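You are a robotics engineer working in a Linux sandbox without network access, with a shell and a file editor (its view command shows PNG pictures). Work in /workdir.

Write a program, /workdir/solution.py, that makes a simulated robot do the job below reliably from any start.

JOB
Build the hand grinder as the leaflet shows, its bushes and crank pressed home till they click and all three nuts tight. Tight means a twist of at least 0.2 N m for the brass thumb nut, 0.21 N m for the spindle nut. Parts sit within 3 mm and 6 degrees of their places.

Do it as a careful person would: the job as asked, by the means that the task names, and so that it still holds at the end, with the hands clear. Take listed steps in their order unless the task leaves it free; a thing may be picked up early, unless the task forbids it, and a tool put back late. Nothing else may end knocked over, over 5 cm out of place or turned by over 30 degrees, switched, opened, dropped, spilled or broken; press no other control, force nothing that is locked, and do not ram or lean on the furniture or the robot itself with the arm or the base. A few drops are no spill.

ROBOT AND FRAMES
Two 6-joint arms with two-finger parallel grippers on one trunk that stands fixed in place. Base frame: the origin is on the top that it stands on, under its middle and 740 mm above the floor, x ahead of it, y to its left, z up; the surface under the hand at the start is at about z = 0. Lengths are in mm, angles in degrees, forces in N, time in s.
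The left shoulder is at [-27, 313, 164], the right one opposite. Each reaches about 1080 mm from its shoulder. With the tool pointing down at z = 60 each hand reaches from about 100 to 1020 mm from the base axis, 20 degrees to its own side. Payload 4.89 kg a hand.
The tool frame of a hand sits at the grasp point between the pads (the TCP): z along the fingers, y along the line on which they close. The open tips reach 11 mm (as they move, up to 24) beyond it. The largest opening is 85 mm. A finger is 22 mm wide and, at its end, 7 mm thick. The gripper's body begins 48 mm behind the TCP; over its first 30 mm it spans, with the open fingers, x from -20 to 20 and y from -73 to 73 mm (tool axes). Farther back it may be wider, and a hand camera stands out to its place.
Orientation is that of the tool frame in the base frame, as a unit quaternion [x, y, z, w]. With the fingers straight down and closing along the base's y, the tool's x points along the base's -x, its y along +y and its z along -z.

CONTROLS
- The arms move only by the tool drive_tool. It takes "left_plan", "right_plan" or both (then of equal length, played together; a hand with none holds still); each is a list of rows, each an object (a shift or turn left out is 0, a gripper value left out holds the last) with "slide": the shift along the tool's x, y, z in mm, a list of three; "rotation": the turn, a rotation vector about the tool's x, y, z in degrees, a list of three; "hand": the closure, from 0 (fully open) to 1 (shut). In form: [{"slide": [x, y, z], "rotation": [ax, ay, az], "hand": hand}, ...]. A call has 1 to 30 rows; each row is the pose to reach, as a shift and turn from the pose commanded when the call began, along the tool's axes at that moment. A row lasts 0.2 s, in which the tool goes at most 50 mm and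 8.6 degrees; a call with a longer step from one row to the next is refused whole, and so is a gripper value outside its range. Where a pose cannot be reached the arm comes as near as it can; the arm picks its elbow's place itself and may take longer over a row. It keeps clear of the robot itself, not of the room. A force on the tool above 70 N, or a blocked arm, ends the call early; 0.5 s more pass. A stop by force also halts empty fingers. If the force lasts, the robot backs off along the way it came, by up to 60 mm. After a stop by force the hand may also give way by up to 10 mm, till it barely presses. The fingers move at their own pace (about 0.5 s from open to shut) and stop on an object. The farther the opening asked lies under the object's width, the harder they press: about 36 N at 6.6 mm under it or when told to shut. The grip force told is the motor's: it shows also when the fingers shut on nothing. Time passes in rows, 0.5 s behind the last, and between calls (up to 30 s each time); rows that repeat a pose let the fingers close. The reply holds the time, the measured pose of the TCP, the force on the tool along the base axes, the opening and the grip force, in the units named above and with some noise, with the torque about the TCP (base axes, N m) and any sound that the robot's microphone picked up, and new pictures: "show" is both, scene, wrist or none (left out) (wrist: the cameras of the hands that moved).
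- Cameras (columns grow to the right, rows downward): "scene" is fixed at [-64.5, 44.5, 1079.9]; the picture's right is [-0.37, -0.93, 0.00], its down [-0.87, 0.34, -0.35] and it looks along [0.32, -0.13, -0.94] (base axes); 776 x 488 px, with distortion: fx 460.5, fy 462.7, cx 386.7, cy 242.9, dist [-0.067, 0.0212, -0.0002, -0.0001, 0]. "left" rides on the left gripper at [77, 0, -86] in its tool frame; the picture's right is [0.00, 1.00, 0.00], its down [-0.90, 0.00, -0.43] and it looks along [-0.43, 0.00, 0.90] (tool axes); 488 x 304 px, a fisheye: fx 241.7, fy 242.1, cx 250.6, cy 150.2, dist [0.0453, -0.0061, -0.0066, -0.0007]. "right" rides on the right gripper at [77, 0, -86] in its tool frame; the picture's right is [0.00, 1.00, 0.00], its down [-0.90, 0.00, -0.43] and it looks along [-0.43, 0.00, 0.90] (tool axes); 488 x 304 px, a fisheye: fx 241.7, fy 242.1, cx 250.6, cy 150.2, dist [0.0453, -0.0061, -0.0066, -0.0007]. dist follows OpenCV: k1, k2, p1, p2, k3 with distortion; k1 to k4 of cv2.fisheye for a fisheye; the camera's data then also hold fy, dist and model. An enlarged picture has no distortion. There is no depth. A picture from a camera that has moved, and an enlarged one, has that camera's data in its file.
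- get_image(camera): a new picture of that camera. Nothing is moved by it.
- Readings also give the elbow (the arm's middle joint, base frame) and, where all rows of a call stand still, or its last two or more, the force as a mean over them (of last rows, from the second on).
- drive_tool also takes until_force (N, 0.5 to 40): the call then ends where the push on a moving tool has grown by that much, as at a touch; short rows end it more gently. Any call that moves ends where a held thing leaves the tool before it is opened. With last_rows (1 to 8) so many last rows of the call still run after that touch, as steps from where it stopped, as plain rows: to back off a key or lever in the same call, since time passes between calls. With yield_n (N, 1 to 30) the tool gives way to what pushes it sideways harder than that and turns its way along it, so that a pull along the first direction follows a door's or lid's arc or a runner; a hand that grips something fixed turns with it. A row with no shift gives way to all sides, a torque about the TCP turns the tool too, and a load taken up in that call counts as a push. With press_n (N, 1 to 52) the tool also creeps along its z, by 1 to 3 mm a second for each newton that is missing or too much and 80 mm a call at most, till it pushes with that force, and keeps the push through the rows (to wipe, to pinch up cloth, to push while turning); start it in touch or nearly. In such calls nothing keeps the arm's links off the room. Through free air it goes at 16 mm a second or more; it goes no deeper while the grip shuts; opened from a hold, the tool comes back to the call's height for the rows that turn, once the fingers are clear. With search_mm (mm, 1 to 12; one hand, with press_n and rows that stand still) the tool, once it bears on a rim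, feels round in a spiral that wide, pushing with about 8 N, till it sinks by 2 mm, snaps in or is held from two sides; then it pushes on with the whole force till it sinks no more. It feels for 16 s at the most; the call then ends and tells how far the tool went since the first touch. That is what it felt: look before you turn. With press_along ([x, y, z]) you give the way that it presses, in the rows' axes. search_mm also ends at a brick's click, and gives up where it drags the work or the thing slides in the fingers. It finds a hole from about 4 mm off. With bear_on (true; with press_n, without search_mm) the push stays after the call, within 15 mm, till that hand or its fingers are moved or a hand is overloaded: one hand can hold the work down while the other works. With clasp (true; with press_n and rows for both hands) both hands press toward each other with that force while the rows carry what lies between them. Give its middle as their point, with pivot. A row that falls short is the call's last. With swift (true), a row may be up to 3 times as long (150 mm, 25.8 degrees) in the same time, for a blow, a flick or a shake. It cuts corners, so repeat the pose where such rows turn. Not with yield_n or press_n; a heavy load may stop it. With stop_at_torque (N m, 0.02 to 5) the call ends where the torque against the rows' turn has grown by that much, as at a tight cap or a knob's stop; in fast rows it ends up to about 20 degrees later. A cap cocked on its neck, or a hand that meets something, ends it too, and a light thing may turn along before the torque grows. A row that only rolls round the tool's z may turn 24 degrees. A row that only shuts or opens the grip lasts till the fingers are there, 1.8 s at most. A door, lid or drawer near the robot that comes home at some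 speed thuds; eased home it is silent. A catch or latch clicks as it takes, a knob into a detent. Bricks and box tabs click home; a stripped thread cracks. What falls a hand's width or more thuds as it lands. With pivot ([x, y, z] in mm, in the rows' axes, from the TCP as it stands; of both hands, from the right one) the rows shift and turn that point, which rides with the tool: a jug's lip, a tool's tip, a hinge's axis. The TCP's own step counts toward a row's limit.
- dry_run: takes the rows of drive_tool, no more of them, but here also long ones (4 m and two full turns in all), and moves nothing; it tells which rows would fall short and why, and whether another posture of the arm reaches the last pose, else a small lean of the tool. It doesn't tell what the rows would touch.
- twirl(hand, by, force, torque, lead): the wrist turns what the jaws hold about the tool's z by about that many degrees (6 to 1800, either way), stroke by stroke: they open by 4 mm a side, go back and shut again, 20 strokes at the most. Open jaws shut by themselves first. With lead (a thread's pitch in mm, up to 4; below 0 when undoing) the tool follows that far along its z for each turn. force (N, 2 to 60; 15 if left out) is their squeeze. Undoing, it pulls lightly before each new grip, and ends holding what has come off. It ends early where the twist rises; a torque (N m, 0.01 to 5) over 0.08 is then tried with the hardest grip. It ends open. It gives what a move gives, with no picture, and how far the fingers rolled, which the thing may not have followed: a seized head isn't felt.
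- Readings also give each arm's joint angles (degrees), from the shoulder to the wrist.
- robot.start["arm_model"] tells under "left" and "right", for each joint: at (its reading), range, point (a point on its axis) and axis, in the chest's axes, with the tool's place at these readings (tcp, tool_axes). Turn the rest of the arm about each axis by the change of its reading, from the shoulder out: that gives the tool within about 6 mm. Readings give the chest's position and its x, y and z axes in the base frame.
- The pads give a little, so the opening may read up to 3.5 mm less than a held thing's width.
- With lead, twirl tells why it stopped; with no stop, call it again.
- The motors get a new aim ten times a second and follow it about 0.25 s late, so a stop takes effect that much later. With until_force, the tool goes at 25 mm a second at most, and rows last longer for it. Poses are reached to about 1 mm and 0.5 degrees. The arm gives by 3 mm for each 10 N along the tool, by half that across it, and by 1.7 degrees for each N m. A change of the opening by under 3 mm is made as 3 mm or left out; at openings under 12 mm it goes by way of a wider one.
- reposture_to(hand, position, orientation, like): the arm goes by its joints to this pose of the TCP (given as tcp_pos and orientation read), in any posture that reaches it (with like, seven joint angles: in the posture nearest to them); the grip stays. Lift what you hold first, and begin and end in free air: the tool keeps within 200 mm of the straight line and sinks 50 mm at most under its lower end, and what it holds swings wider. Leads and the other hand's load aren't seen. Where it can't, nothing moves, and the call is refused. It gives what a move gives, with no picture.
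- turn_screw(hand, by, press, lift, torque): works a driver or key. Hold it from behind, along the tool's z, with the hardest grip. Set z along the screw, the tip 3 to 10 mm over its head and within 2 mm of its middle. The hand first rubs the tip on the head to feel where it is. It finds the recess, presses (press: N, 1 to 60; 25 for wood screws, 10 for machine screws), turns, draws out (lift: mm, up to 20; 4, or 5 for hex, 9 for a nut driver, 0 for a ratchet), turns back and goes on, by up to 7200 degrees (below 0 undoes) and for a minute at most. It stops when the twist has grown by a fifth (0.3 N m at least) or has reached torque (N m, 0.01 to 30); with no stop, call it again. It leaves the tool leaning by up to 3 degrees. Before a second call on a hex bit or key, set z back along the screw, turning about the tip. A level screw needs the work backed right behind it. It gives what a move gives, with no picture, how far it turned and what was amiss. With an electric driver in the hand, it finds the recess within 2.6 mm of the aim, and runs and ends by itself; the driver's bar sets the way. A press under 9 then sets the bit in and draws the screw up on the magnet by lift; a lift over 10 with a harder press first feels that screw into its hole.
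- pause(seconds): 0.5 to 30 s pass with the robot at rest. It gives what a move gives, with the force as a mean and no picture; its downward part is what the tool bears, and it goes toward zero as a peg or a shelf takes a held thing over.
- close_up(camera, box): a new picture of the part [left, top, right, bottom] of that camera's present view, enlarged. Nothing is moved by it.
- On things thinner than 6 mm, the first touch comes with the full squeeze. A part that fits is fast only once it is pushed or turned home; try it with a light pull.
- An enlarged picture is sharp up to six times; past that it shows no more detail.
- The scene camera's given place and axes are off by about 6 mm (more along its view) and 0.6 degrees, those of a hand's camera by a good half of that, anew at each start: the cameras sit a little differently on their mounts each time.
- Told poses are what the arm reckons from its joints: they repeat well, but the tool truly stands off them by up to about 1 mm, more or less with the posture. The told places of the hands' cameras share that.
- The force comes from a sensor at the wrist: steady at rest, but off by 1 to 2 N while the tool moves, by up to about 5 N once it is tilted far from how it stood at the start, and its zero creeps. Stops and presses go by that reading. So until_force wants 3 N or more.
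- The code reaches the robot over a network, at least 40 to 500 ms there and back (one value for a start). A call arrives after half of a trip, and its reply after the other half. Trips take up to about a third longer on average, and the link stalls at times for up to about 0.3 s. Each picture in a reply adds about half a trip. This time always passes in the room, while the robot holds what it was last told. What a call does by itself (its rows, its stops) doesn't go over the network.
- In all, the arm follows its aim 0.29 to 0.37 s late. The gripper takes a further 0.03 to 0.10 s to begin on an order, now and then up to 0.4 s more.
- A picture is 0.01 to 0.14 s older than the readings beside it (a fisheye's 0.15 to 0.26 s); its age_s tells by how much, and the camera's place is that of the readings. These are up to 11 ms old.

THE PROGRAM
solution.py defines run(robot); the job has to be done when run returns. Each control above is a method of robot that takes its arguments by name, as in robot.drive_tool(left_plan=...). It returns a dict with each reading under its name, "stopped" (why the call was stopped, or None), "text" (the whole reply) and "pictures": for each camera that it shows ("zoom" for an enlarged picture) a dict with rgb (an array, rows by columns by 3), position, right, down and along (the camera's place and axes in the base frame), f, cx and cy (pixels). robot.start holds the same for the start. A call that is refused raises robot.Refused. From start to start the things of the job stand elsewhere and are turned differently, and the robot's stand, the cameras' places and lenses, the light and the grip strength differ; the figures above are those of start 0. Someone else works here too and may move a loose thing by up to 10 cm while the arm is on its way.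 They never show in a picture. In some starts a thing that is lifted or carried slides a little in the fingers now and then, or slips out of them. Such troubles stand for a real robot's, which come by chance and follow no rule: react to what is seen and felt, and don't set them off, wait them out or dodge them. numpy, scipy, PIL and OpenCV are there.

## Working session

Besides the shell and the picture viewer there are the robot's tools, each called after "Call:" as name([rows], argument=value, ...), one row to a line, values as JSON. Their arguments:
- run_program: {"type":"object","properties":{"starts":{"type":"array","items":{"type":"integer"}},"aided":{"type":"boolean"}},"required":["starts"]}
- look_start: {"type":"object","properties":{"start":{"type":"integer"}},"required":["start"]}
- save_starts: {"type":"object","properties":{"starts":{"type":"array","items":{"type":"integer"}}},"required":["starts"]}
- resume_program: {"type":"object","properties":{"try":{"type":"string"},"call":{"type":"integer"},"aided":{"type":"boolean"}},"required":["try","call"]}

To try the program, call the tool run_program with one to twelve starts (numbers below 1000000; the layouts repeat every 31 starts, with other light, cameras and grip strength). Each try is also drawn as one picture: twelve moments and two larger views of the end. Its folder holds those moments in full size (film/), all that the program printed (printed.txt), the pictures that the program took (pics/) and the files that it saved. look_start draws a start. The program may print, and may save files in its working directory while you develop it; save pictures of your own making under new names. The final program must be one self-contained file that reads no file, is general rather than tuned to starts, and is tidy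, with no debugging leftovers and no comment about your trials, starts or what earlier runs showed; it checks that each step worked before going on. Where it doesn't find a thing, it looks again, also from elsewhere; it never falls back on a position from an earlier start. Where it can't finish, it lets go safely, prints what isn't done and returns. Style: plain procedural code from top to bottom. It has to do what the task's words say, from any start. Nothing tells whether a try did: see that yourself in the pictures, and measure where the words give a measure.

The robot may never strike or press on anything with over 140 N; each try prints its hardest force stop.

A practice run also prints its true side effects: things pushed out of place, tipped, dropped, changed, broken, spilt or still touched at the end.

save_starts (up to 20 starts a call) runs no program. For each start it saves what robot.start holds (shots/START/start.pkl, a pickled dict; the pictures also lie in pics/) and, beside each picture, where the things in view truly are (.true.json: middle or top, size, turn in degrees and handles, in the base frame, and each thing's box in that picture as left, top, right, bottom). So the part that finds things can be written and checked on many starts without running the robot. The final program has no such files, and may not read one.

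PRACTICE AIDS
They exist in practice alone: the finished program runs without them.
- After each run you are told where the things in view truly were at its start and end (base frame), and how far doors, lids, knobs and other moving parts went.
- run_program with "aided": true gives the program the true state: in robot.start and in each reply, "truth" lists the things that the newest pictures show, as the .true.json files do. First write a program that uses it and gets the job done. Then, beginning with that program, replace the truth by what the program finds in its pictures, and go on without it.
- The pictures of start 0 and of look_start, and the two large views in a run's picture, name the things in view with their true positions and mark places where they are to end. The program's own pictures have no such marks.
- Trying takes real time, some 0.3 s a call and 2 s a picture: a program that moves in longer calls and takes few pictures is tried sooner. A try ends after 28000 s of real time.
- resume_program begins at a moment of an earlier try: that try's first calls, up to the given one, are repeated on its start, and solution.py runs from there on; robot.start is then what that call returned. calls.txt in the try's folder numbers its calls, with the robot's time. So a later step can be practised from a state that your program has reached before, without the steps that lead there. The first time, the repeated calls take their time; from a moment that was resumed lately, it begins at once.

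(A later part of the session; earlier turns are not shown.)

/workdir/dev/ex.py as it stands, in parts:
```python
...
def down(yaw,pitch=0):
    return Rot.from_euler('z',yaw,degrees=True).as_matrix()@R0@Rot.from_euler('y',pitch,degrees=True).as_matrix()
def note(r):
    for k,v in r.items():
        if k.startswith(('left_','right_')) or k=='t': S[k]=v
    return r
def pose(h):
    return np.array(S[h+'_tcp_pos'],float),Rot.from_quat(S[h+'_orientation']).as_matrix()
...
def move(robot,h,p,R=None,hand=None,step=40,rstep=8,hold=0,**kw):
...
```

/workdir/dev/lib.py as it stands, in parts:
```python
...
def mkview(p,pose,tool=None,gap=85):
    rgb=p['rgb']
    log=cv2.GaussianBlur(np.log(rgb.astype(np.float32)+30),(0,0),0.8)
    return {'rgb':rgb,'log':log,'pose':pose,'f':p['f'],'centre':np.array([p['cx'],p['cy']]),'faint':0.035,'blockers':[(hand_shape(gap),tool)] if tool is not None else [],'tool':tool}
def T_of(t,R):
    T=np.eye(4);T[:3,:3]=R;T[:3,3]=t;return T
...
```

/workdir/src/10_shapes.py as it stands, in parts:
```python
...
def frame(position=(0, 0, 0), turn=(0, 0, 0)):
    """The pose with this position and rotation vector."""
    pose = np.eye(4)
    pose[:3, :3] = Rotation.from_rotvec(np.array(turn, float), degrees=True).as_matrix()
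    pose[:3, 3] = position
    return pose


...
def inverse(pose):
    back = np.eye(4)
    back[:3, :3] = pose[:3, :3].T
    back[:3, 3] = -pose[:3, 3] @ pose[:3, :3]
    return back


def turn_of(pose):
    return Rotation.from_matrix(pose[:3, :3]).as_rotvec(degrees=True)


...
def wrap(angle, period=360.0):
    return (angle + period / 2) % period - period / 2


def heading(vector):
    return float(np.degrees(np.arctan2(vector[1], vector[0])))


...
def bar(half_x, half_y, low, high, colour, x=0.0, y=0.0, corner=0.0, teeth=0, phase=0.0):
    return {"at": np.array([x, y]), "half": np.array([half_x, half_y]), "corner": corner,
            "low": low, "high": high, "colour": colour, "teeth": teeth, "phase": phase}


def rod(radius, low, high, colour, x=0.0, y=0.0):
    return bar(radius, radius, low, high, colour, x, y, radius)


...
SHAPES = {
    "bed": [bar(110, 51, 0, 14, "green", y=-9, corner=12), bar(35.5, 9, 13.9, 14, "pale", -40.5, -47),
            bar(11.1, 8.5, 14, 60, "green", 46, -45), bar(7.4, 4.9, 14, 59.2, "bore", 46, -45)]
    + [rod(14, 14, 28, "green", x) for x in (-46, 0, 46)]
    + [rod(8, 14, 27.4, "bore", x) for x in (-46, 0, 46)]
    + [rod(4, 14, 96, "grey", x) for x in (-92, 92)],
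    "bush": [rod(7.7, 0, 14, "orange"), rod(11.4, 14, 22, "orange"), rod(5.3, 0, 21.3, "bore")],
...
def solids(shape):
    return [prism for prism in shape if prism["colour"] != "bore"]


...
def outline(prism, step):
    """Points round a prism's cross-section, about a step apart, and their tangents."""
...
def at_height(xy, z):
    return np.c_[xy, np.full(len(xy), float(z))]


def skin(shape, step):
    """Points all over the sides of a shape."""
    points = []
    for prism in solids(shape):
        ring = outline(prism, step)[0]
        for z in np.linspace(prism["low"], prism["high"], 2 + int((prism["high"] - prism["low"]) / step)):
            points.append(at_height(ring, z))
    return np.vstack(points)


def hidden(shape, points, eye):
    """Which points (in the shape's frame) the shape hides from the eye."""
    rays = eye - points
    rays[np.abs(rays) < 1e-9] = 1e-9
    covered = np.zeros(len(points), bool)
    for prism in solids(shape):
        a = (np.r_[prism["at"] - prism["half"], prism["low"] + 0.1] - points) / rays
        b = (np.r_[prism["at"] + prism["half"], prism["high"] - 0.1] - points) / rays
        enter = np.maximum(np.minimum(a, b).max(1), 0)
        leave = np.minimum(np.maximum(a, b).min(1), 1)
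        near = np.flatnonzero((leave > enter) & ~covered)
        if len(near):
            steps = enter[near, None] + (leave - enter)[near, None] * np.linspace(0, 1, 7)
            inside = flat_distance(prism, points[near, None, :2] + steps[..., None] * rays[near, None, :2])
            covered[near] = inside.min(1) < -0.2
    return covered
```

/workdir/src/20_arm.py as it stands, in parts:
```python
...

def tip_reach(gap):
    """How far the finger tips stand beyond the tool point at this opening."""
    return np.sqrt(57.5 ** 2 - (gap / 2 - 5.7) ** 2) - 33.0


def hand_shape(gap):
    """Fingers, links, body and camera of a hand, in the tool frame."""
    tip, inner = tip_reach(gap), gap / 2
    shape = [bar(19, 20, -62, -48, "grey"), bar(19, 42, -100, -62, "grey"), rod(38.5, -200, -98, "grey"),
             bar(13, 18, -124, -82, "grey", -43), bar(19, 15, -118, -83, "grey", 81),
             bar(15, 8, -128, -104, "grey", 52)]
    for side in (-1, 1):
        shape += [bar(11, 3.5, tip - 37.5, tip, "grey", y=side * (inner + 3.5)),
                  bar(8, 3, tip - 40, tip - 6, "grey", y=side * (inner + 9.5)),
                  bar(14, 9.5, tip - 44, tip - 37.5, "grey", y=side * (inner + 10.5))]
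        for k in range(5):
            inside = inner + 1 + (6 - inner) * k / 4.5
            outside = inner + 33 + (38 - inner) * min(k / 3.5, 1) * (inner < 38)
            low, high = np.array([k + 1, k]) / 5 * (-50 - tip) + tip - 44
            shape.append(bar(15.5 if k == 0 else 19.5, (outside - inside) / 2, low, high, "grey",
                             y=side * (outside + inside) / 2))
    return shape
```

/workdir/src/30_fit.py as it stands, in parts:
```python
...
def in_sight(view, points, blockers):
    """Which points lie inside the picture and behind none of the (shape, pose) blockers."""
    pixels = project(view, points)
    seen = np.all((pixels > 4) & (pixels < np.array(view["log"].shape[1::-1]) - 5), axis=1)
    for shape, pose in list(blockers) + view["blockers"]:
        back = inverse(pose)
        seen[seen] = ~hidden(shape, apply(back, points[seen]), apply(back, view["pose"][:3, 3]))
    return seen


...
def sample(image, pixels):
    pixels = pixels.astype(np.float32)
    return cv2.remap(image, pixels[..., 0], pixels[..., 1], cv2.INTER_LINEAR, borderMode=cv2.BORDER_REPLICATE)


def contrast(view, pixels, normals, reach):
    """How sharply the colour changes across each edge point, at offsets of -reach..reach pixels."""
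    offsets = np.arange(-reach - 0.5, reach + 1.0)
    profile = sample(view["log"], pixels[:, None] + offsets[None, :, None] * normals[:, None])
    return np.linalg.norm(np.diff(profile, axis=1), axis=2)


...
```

View /workdir/tmp/a.png

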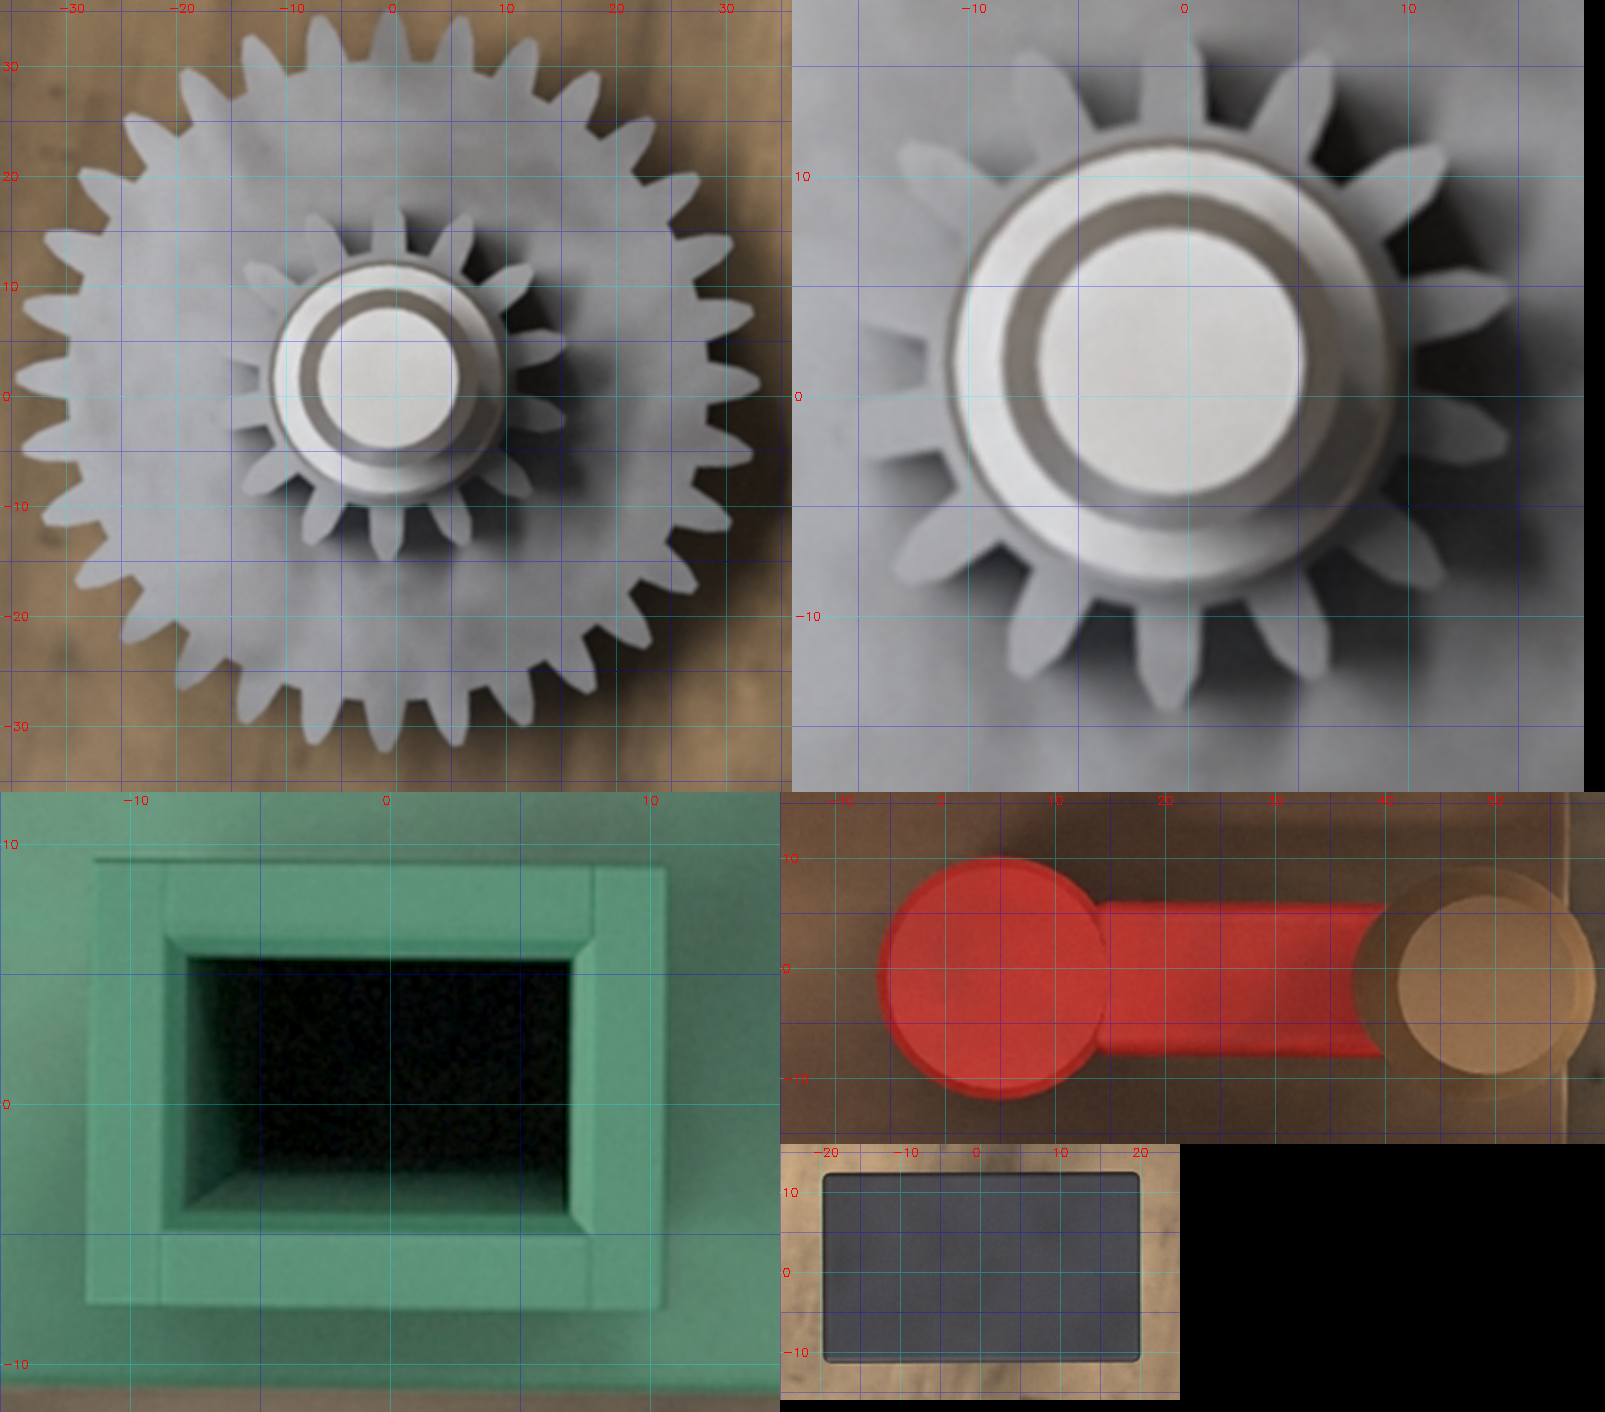

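```bash
cd /workdir; python3 - <<'E'
import re
s=open('src/20_arm.py').read()
s=s.replace('''    """Fingers, links, body and camera of a hand, in the tool frame."""
    tip, inner = tip_reach(gap), gap / 2
    shape = [bar(19, 20, -62, -48, "grey"), bar(19, 42, -100, -62, "grey"), rod(38.5, -200, -98, "grey"),
             bar(13, 18, -124, -82, "grey", -43), bar(19, 15, -118, -83, "grey", 81),
             bar(15, 8, -128, -104, "grey", 52)]
''','''    """The palm, fingers and links of a hand, in the tool frame."""
    tip, inner = tip_reach(gap), gap / 2
    shape = [bar(19, 20, -62, -48, "grey"), bar(19, 42, -100, -62, "grey")]
''')
s=s.replace('''

def tip_reach''','''WRIST_SHAPE = [rod(38.5, -200, -98, "grey"), bar(13, 18, -124, -82, "grey", -43),
               bar(19, 15, -118, -83, "grey", 81), bar(15, 8, -128, -104, "grey", 52)]


def tip_reach''',1)
s=s.replace("1.0]])\nWRIST","1.0]])\nWRIST").replace("1.0]])WRIST","1.0]])\nWRIST")
open('src/20_arm.py','w').write(s)
E
head -12 src/20_arm.py; time python3 dev/dims_bed.py
```

```text
# ------------------------------------------------------------------ the hand and the arm

CAMERA_MOUNT = np.array([[0, -0.9026, -0.4305, 77], [1, 0, 0, 0], [0, -0.4305, 0.9026, -86], [0, 0, 0, 1.0]])
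WRIST_SHAPE = [rod(38.5, -200, -98, "grey"), bar(13, 18, -124, -82, "grey", -43),
               bar(19, 15, -118, -83, "grey", 81), bar(15, 8, -128, -104, "grey", 52)]


def tip_reach(gap):
    """How far the finger tips stand beyond the tool point at this opening."""
    return np.sqrt(57.5 ** 2 - (gap / 2 - 5.7) ** 2) - 33.0


[278.47 -28.16  -0.  ] [-0.   -0.   69.56] 0.05939745903015137
[-0.001  0.641  2.221  0.386  0.065  0.31   0.075 -0.11   0.189  0.031 -0.054 -0.161] 0.6590076466905744 0.8890940701474573
[-0.064  0.851  2.252  0.432  0.082  0.318  0.083 -0.169  0.104  0.037 -0.072 -0.195] 0.5213035223619346 0.8844534953809153
[-0.194  0.933  2.257  0.449  0.109  0.288  0.1   -0.213  0.15   0.011 -0.09  -0.175] 0.4620567925451317 0.8570340155035548
[-0.271  0.927  2.284  0.449  0.122  0.272  0.103 -0.223  0.257 -0.001 -0.099 -0.157] 0.3802557741845282 0.7958682283853755
[-0.347  0.94   2.286  0.451  0.138  0.261  0.109 -0.23   0.321 -0.012 -0.105 -0.145] 0.38069174849007464 0.7988400568564713
[-0.381  0.945  2.292  0.451  0.145  0.248  0.105 -0.236  0.363 -0.019 -0.105 -0.133] 0.3816538250953704 0.8013560776552853
{'plate_hx': 109.58, 'plate_hy': 50.49, 'plate_y': -9.1, 'corner': 11.7, 'top': 13.69, 'lab_hx': 35.36, 'lab_hy': 9.28, 'lab_x': -40.04, 'lab_y': -47.03, 'sock_hx': 11.01, 'sock_hy': 8.51, 'sock_y': -43.99, 'sock_top': 60.89, 'boss_r': 13.77, 'boss_top': 28.74, 'bore_r': 8.16, 'bore_top': 28.38, 'stud_r': 4.0, 'stud_top': 94.55, 'sh_hx': 7.36, 'sh_hy': 5.19, 'sock_x': 46.3}
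[[ 0.295  0.003  0.424  0.036 -0.021 -0.174 -0.382 -0.329  0.278  0.082 -0.267  0.035 -0.061 -0.052  0.028 -0.048]
 [-0.219 -0.267 -0.003 -0.08  -0.116 -0.101 -0.077  0.661  0.06  -0.027 -0.272  0.17   0.225  0.121  0.101  0.181]]
real	0m12.030s
user	0m15.604s
sys	0m0.168s
```

View /workdir/tmp/a.png

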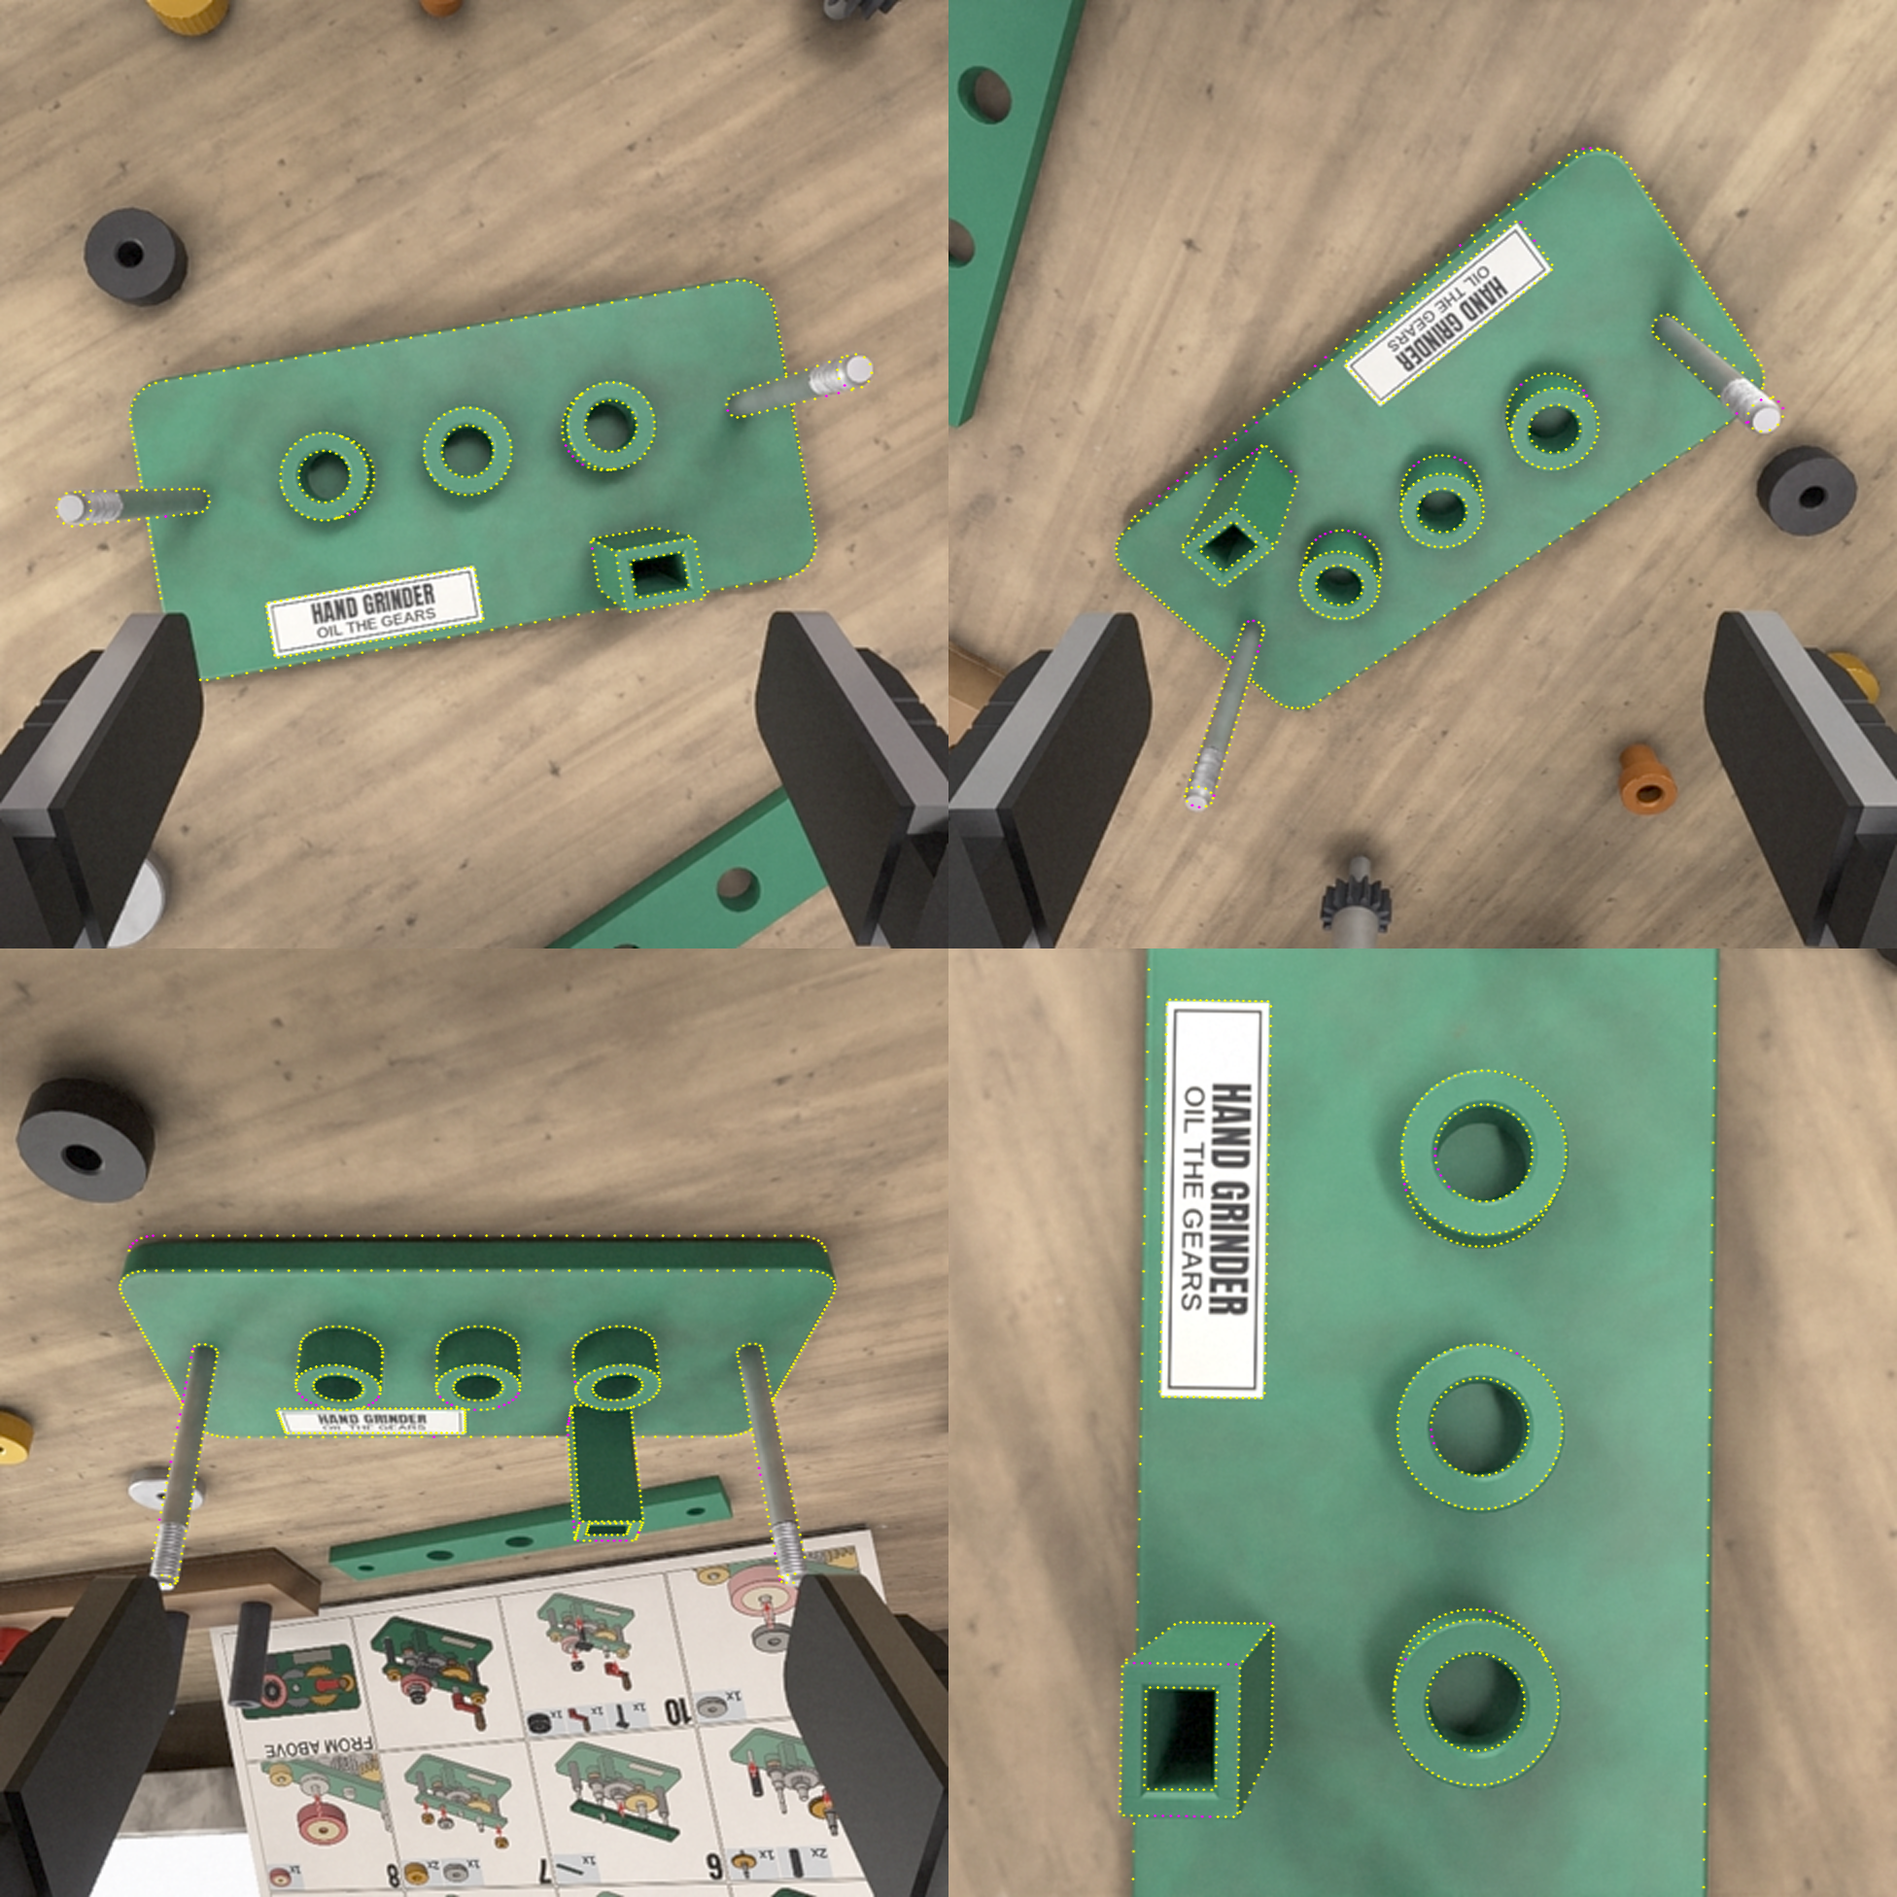

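```bash
cd /workdir; python3 - <<'E'
s=open('src/10_shapes.py').read()
s=s.replace('''[bar(110, 51, 0, 14, "green", y=-9, corner=12), bar(35.5, 9, 13.9, 14, "pale", -40.5, -47),
            bar(11.1, 8.5, 14, 60, "green", 46, -45), bar(7.4, 4.9, 14, 59.2, "bore", 46, -45)]
    + [rod(14, 14, 28, "green", x) for x in (-46, 0, 46)]
    + [rod(8, 14, 27.4, "bore", x) for x in (-46, 0, 46)]
    + [rod(4, 14, 96, "grey", x) for x in (-92, 92)],''','''[bar(109.8, 50.8, 0, 14, "green", y=-9, corner=12), bar(35.3, 9.1, 13.9, 14, "pale", -40, -47),
            bar(11, 8.5, 14, 61.5, "green", 46, -44), bar(7.4, 5, 14, 60.7, "bore", 46, -44)]
    + [rod(13.9, 14, 29, "green", x) for x in (-46, 0, 46)]
    + [rod(8.1, 14, 28.5, "bore", x) for x in (-46, 0, 46)]
    + [rod(4, 14, 95.5, "grey", x) for x in (-92, 92)],''')
a=s.index('def skin'); b=s.index('def hidden')
s=s[:a]+'''def skin(shape, step):
    """Points all over a shape's surface."""
    points = []
    for prism in solids(shape):
        ring = outline(prism, step)[0]
        for z in np.linspace(prism["low"], prism["high"], 2 + int((prism["high"] - prism["low"]) / step)):
            points.append(at_height(ring, z))
        for share in np.arange(0.1, 0.9, step / prism["half"].min()):
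            inner = prism["at"] + (ring[::2] - prism["at"]) * share
            points += [at_height(inner, prism["low"]), at_height(inner, prism["high"])]
    return np.vstack(points)


'''+s[b:]
open('src/10_shapes.py','w').write(s)
s=open('src/30_fit.py').read()
s=s.replace('''    profile = sample(view["log"], pixels[:, None] + offsets[None, :, None] * normals[:, None])
    return np.linalg.norm(np.diff(profile, axis=1), axis=2)''','''    profile = sample(view["smooth"], pixels[:, None] + offsets[None, :, None] * normals[:, None])
    return np.linalg.norm(np.diff(profile, axis=1), axis=2) / (profile.mean((1, 2))[:, None] + 30)''').replace('view["log"]','view["smooth"]')
open('src/30_fit.py','w').write(s)
s=open('dev/lib.py').read()
s=s.replace("np.log(rgb.astype(np.float32)+30)","rgb.astype(np.float32)").replace("'log':log","'smooth':log")
open('dev/lib.py','w').write(s)
E
cat >> src/20_arm.py <<'E'
SIDE = {"left": 1, "right": -1}
OTHER = {"left": "right", "right": "left"}
UP = np.array([0.0, 0.0, 1.0])
SHOULDER, UPPER_ARM, FOREARM, WRIST_ASIDE, WRIST_AHEAD, TOOL_LENGTH = 164.0, 425.0, 392.0, 134.0, 100.0, 242.0


def foot(hand):
    return np.array([60.0, 420.0 * SIDE[hand], 0.0])


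def pointing_down(position, yaw, pitch=0.0):
    """A tool pose whose camera looks toward yaw; a pitch of 25.5 makes it look straight down."""
    return frame(position, (0, 0, yaw)) @ frame(turn=(0, 180 + pitch, 0))


def arm_axes(hand, swing):
    c, s = np.cos(np.radians(swing)), np.sin(np.radians(swing))
    return np.array([c, s, 0.0]), SIDE[hand] * np.array([s, -c, 0.0])


def posture(hand, tool):
    """The arm's swing, its wrist's reach and height, and the wrist's nod, lean and roll."""
    along = tool[:3, 2]
    wrist = tool[:3, 3] - TOOL_LENGTH * along - foot(hand)
    reach = np.sqrt(max(wrist[0] ** 2 + wrist[1] ** 2 - WRIST_ASIDE ** 2, 1.0))
    swing = wrap(heading(wrist) + SIDE[hand] * heading((reach, WRIST_ASIDE)))
    ahead, aside = arm_axes(hand, swing)
    nod = np.arctan2(-along @ ahead, -along[2])
    back = np.sin(nod) * UP - np.cos(nod) * ahead
    roll = heading((tool[:3, 0] @ back, -SIDE[hand] * np.cross(back, tool[:3, 0]) @ along))
    return np.array([swing, reach, wrist[2], np.degrees(nod), np.degrees(np.arcsin(along @ aside)), roll])


def tool_of(hand, stance):
    """The tool pose of a posture."""
    ahead, aside = arm_axes(hand, stance[0])
    nod, lean, roll = np.radians(stance[3:])
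    back = np.sin(nod) * UP - np.cos(nod) * ahead
    along = -np.cos(lean) * (np.sin(nod) * ahead + np.cos(nod) * UP) + np.sin(lean) * aside
    across = np.cos(roll) * back - SIDE[hand] * np.sin(roll) * np.cross(along, back)
    tool = np.eye(4)
    tool[:3, :3] = np.c_[across, np.cross(along, across), along]
    tool[:3, 3] = foot(hand) + stance[1] * ahead + WRIST_ASIDE * aside + stance[2] * UP + TOOL_LENGTH * along
    return tool


def joints(stance):
    """The angles of shoulder, elbow and first wrist joint in a posture, and the arm's stretch."""
    nod = np.radians(stance[3])
    out, up = stance[1] - WRIST_AHEAD * np.cos(nod), stance[2] - SHOULDER + WRIST_AHEAD * np.sin(nod)
    bend = np.arccos(np.clip((out ** 2 + up ** 2 - UPPER_ARM ** 2 - FOREARM ** 2) / (2 * UPPER_ARM * FOREARM), -1, 1))
    lift = np.arctan2(out, up) - np.arctan2(FOREARM * np.sin(bend), UPPER_ARM + FOREARM * np.cos(bend))
    return np.degrees(lift), np.degrees(bend), np.degrees(lift + bend - nod), np.hypot(out, up)


def links(hand, stance):
    """The arm as a chain of balls: rows of x, y, z, radius."""
    ahead, aside = arm_axes(hand, stance[0])
    lift, bend = np.radians(joints(stance)[:2])
    shoulder = foot(hand) + SHOULDER * UP
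    elbow = shoulder + UPPER_ARM * (np.sin(lift) * ahead + np.cos(lift) * UP)
    fore = elbow + FOREARM * (np.sin(lift + bend) * ahead + np.cos(lift + bend) * UP)
    tool = tool_of(hand, stance)
    wrist = tool[:3, 3] - TOOL_LENGTH * tool[:3, 2]
    pieces = [(foot(hand), shoulder, 62, 4), (shoulder, shoulder + 165 * aside, 60, 6),
              (shoulder + 138 * aside, elbow + 138 * aside, 56, 9), (elbow + 165 * aside, elbow, 60, 4),
              (elbow, fore, 44, 10), (fore - 20 * aside, fore + WRIST_ASIDE * aside, 42, 5),
              (fore + WRIST_ASIDE * aside, wrist, 42, 3), (wrist - 25 * tool[:3, 2], wrist + 60 * tool[:3, 2], 42, 3)]
    return np.vstack([np.c_[np.linspace(a, b, count), np.full(count, radius)] for a, b, radius, count in pieces])


E
cat > solution.py <<'E'
import sys; sys.path.insert(0,'/workdir/dev')
from lib import *
import ex,re
def run(robot):
    ex.note(robot.start)
    for h in SIDE:
        T=T_of(*ex.pose(h)); q=posture(h,T); print(h,q,joints(q),robot.start[h+'_joint angles'],np.abs(tool_of(h,q)-T).max())
    h='right'
    r=ex.move(robot,'left',[400,600,400])
    r=ex.move(robot,h,[480,-420,300],ex.down(30,20)@Rotation.from_euler('x',15,degrees=True).as_matrix())
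    T=T_of(*ex.pose(h)); q=posture(h,T); print(h,q,joints(q),r[h+'_joint angles'],np.abs(tool_of(h,q)-T).max())
    r=ex.move(robot,h,[500,-300,300],ex.down(0))
    T0=T_of(*ex.pose(h)); q0=posture(h,T0)
    rng=np.random.default_rng(0); out=[]
    def dry(stances,hand=None):
        rows=[]
        for s in stances:
            D=inverse(T0)@tool_of(h,s); rows.append({'slide':D[:3,3].tolist(),'rotation':turn_of(D).tolist()})
            if hand is not None: rows[-1]['hand']=hand
        return robot.dry_run(right_plan=rows)['text']
    for k in range(260):
        if k<160:
            tilt=k>40
            q=np.array([rng.uniform(-60,0),420,0,rng.uniform(-50,60)*tilt,rng.uniform(-45,45)*tilt*(k%2),rng.uniform(-165,165)])
            q[2]=rng.uniform(25,200 if k%3 else 400)-tool_of(h,q)[2,3]
            mid=q.copy(); mid[2]=max(q[2],q0[2])
            st=[q0+(mid-q0)*f for f in (.33,.67,1)]+[q]+[q-[0,12*i,0,0,0,0] for i in range(1,27)]
        else:
            tilt=k>210
            a=rng.uniform(-100,100); d=np.array([np.cos(np.radians(a)),np.sin(np.radians(a)),0]); z=rng.uniform(25,150 if k%3 else 400)
            yaw=rng.uniform(-180,180); pitch=rng.uniform(-30,30)*tilt
            st=[posture(h,pointing_down(d*r_+[0,0,z],yaw,pitch)) for r_ in np.linspace(220,20,26)]
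            if abs(st[0][5])>150 or abs(st[-1][5]-st[0][5])>90: continue
            mid=st[0].copy(); mid[2]=max(mid[2],q0[2])
            st=[q0+(mid-q0)*f for f in (.25,.5,.75,1)]+st
        hand=0 if k%4<2 else .7
        try: t=dry(st,hand)
        except robot.Refused as e: t='refused '+str(e)
        out.append((k,st,hand,t))
    for o in out[::25]: print(o[0],o[3][:300])
    pickle.dump(out,open('out.pkl','wb'))
E
```

```text
(no output)
```

Call:
run_program(starts=[6], aided=true)

```text
start 6: the program ran to its end; ended at 69 s after 245 calls; force stops 0; side effects: none; picture: runs/009_start6/film.png
truly, at the start (base frame, mm): grinder bed middle [317.0, 73.0, 49.0], turned -83.0 degrees; drive gear middle [547.0, 347.0, 46.0], turned 144.0 degrees; double gear middle [337.0, 446.0, 31.0], turned -143.0 degrees; pinion spindle middle [214.0, -35.0, 56.0], turned 151.0 degrees; spacer pillar middle [430.0, -170.0, 50.0], turned -90.0 degrees; spacer pillar middle [430.0, -225.0, 50.0], turned -90.0 degrees; bridge bar middle [429.0, 70.0, 5.0], turned -91.0 degrees; steel flange middle [198.0, 162.0, 4.0], turned -143.0 degrees; small grindstone middle [201.0, -105.0, 8.0], turned 91.0 degrees; steel flange middle [577.0, -217.0, 4.0], turned -111.0 degrees; tool rest middle [320.0, -368.0, 42.0], turned 149.0 degrees; bronze bush middle [178.0, 245.0, 11.0], turned -117.0 degrees; bronze bush middle [236.0, 250.0, 11.0], turned -97.0 degrees; bronze bush middle [280.0, 317.0, 11.0], turned 83.0 degrees; brass thumb nut middle [217.0, -232.0, 7.0], turned -110.0 degrees; brass thumb nut middle [135.0, -291.0, 7.0], turned -143.0 degrees
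truly, at the end (base frame, mm): grinder bed middle [317.0, 73.0, 49.0], turned -83.0 degrees; drive gear middle [547.0, 347.0, 46.0], turned 144.0 degrees; double gear middle [337.0, 446.0, 31.0], turned -143.0 degrees; pinion spindle middle [214.0, -35.0, 56.0], turned 151.0 degrees; spacer pillar middle [430.0, -170.0, 50.0], turned -90.0 degrees; spacer pillar middle [430.0, -225.0, 50.0], turned -90.0 degrees; bridge bar middle [429.0, 70.0, 5.0], turned -91.0 degrees; steel flange middle [198.0, 162.0, 4.0], turned -143.0 degrees; small grindstone middle [201.0, -105.0, 8.0], turned 91.0 degrees; steel flange middle [577.0, -217.0, 4.0], turned -111.0 degrees; tool rest middle [320.0, -368.0, 42.0], turned 149.0 degrees; bronze bush middle [178.0, 245.0, 11.0], turned -117.0 degrees; bronze bush middle [236.0, 250.0, 11.0], turned -97.0 degrees; bronze bush middle [280.0, 317.0, 11.0], turned 83.0 degrees; brass thumb nut middle [217.0, -232.0, 7.0], turned -110.0 degrees; brass thumb nut middle [135.0, -291.0, 7.0], turned -143.0 degrees
 -0.092] (np.float64(3.1798281864681095), np.float64(91.15740138302434), np.float64(94.33722956949245), np.float64(572.3274087842311)) [0.0, 3.2, 0.0, 91.2, 94.3, 90.0, 0.0] 1.1368683772161603e-13
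right [ -5.071 447.376 520.497   7.677 -23.585 -36.033] (np.float64(-5.413260558493669), np.float64(103.22050485119915), np.float64(90.13052293466194), np.float64(508.02204760951236)) [-5.0, -5.4, 0.0, 103.2, 90.1, 113.7, -35.9] 5.684341886080802e-14
0 every row is in reach
25 right hand would fall short: row 27, 28, 29, 30 (row 27: the arm would meet the robot's body; short by 5.0 mm and 0.0 degrees; no clear posture reaches the last pose from here; it does with the tool turned by [-8.0, 13.0, 0.0] degrees about the base axes)
50 right hand would fall short: row 30 (row 30: the arm would meet the robot's body; short by 11.0 mm and 0.0 degrees; no clear posture reaches the last pose from here; it does with the tool turned by [10.0, 12.0, 0.0] degrees about the base axes)
75 right hand would fall short: row 27, 28, 29, 30 (row 27: the arm would meet the robot's body; short by 9.0 mm and 0.0 degrees; no clear posture reaches the last pose from here; it does with the tool turned by [-10.0, 5.0, -10.0] degrees about the base axes)
100 right hand would fall short: row 17, 18, 19, 20, 21, 22, 23, 24, 25, 26, 27, 28, 29, 30 (row 17: the arm would meet the robot's body; short by 4.0 mm and 0.0 degrees; no clear posture reaches the last pose from here)
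125 right hand would fall short: row 3, 4, 5, 6, 7, 8, 9, 10, 11, 12, 13, 14, 15, 16, 17, 18, 19, 20, 21, 22, 23, 24, 25, 26, 27, 28, 29, 30 (row 3: joint 6 at its end (1 is at the shoulder); short by 21.0 mm and 52.0 degrees; no clear posture reaches the last pose from here)
150 right hand would fall short: row 18, 19, 20, 21, 22, 23, 24, 25, 26, 27, 28, 29, 30 (row 18: the arm would meet the robot's body; short by 9.0 mm and 0.0 degrees; no clear posture reaches the last pose from here)
180 right hand would fall short: row 4, 5, 6, 7, 8, 9, 10, 11, 12, 13, 14, 15, 16, 17, 18, 19, 20, 21, 22, 23, 24, 25, 26, 27, 28, 29, 30 (row 4: the arm would meet the other arm; short by 29.0 mm and 3.0 degrees; another posture of the arm reaches the last pose)
206 right hand would fall short: row 28, 29, 30 (row 28: the arm would meet the robot's body; short by 7.0 mm and 0.0 degrees; no clear posture reaches the last pose from here; it does with the tool turned by [30.0, 5.0, 0.0] degrees about the base axes)
240 every row is in reach
```

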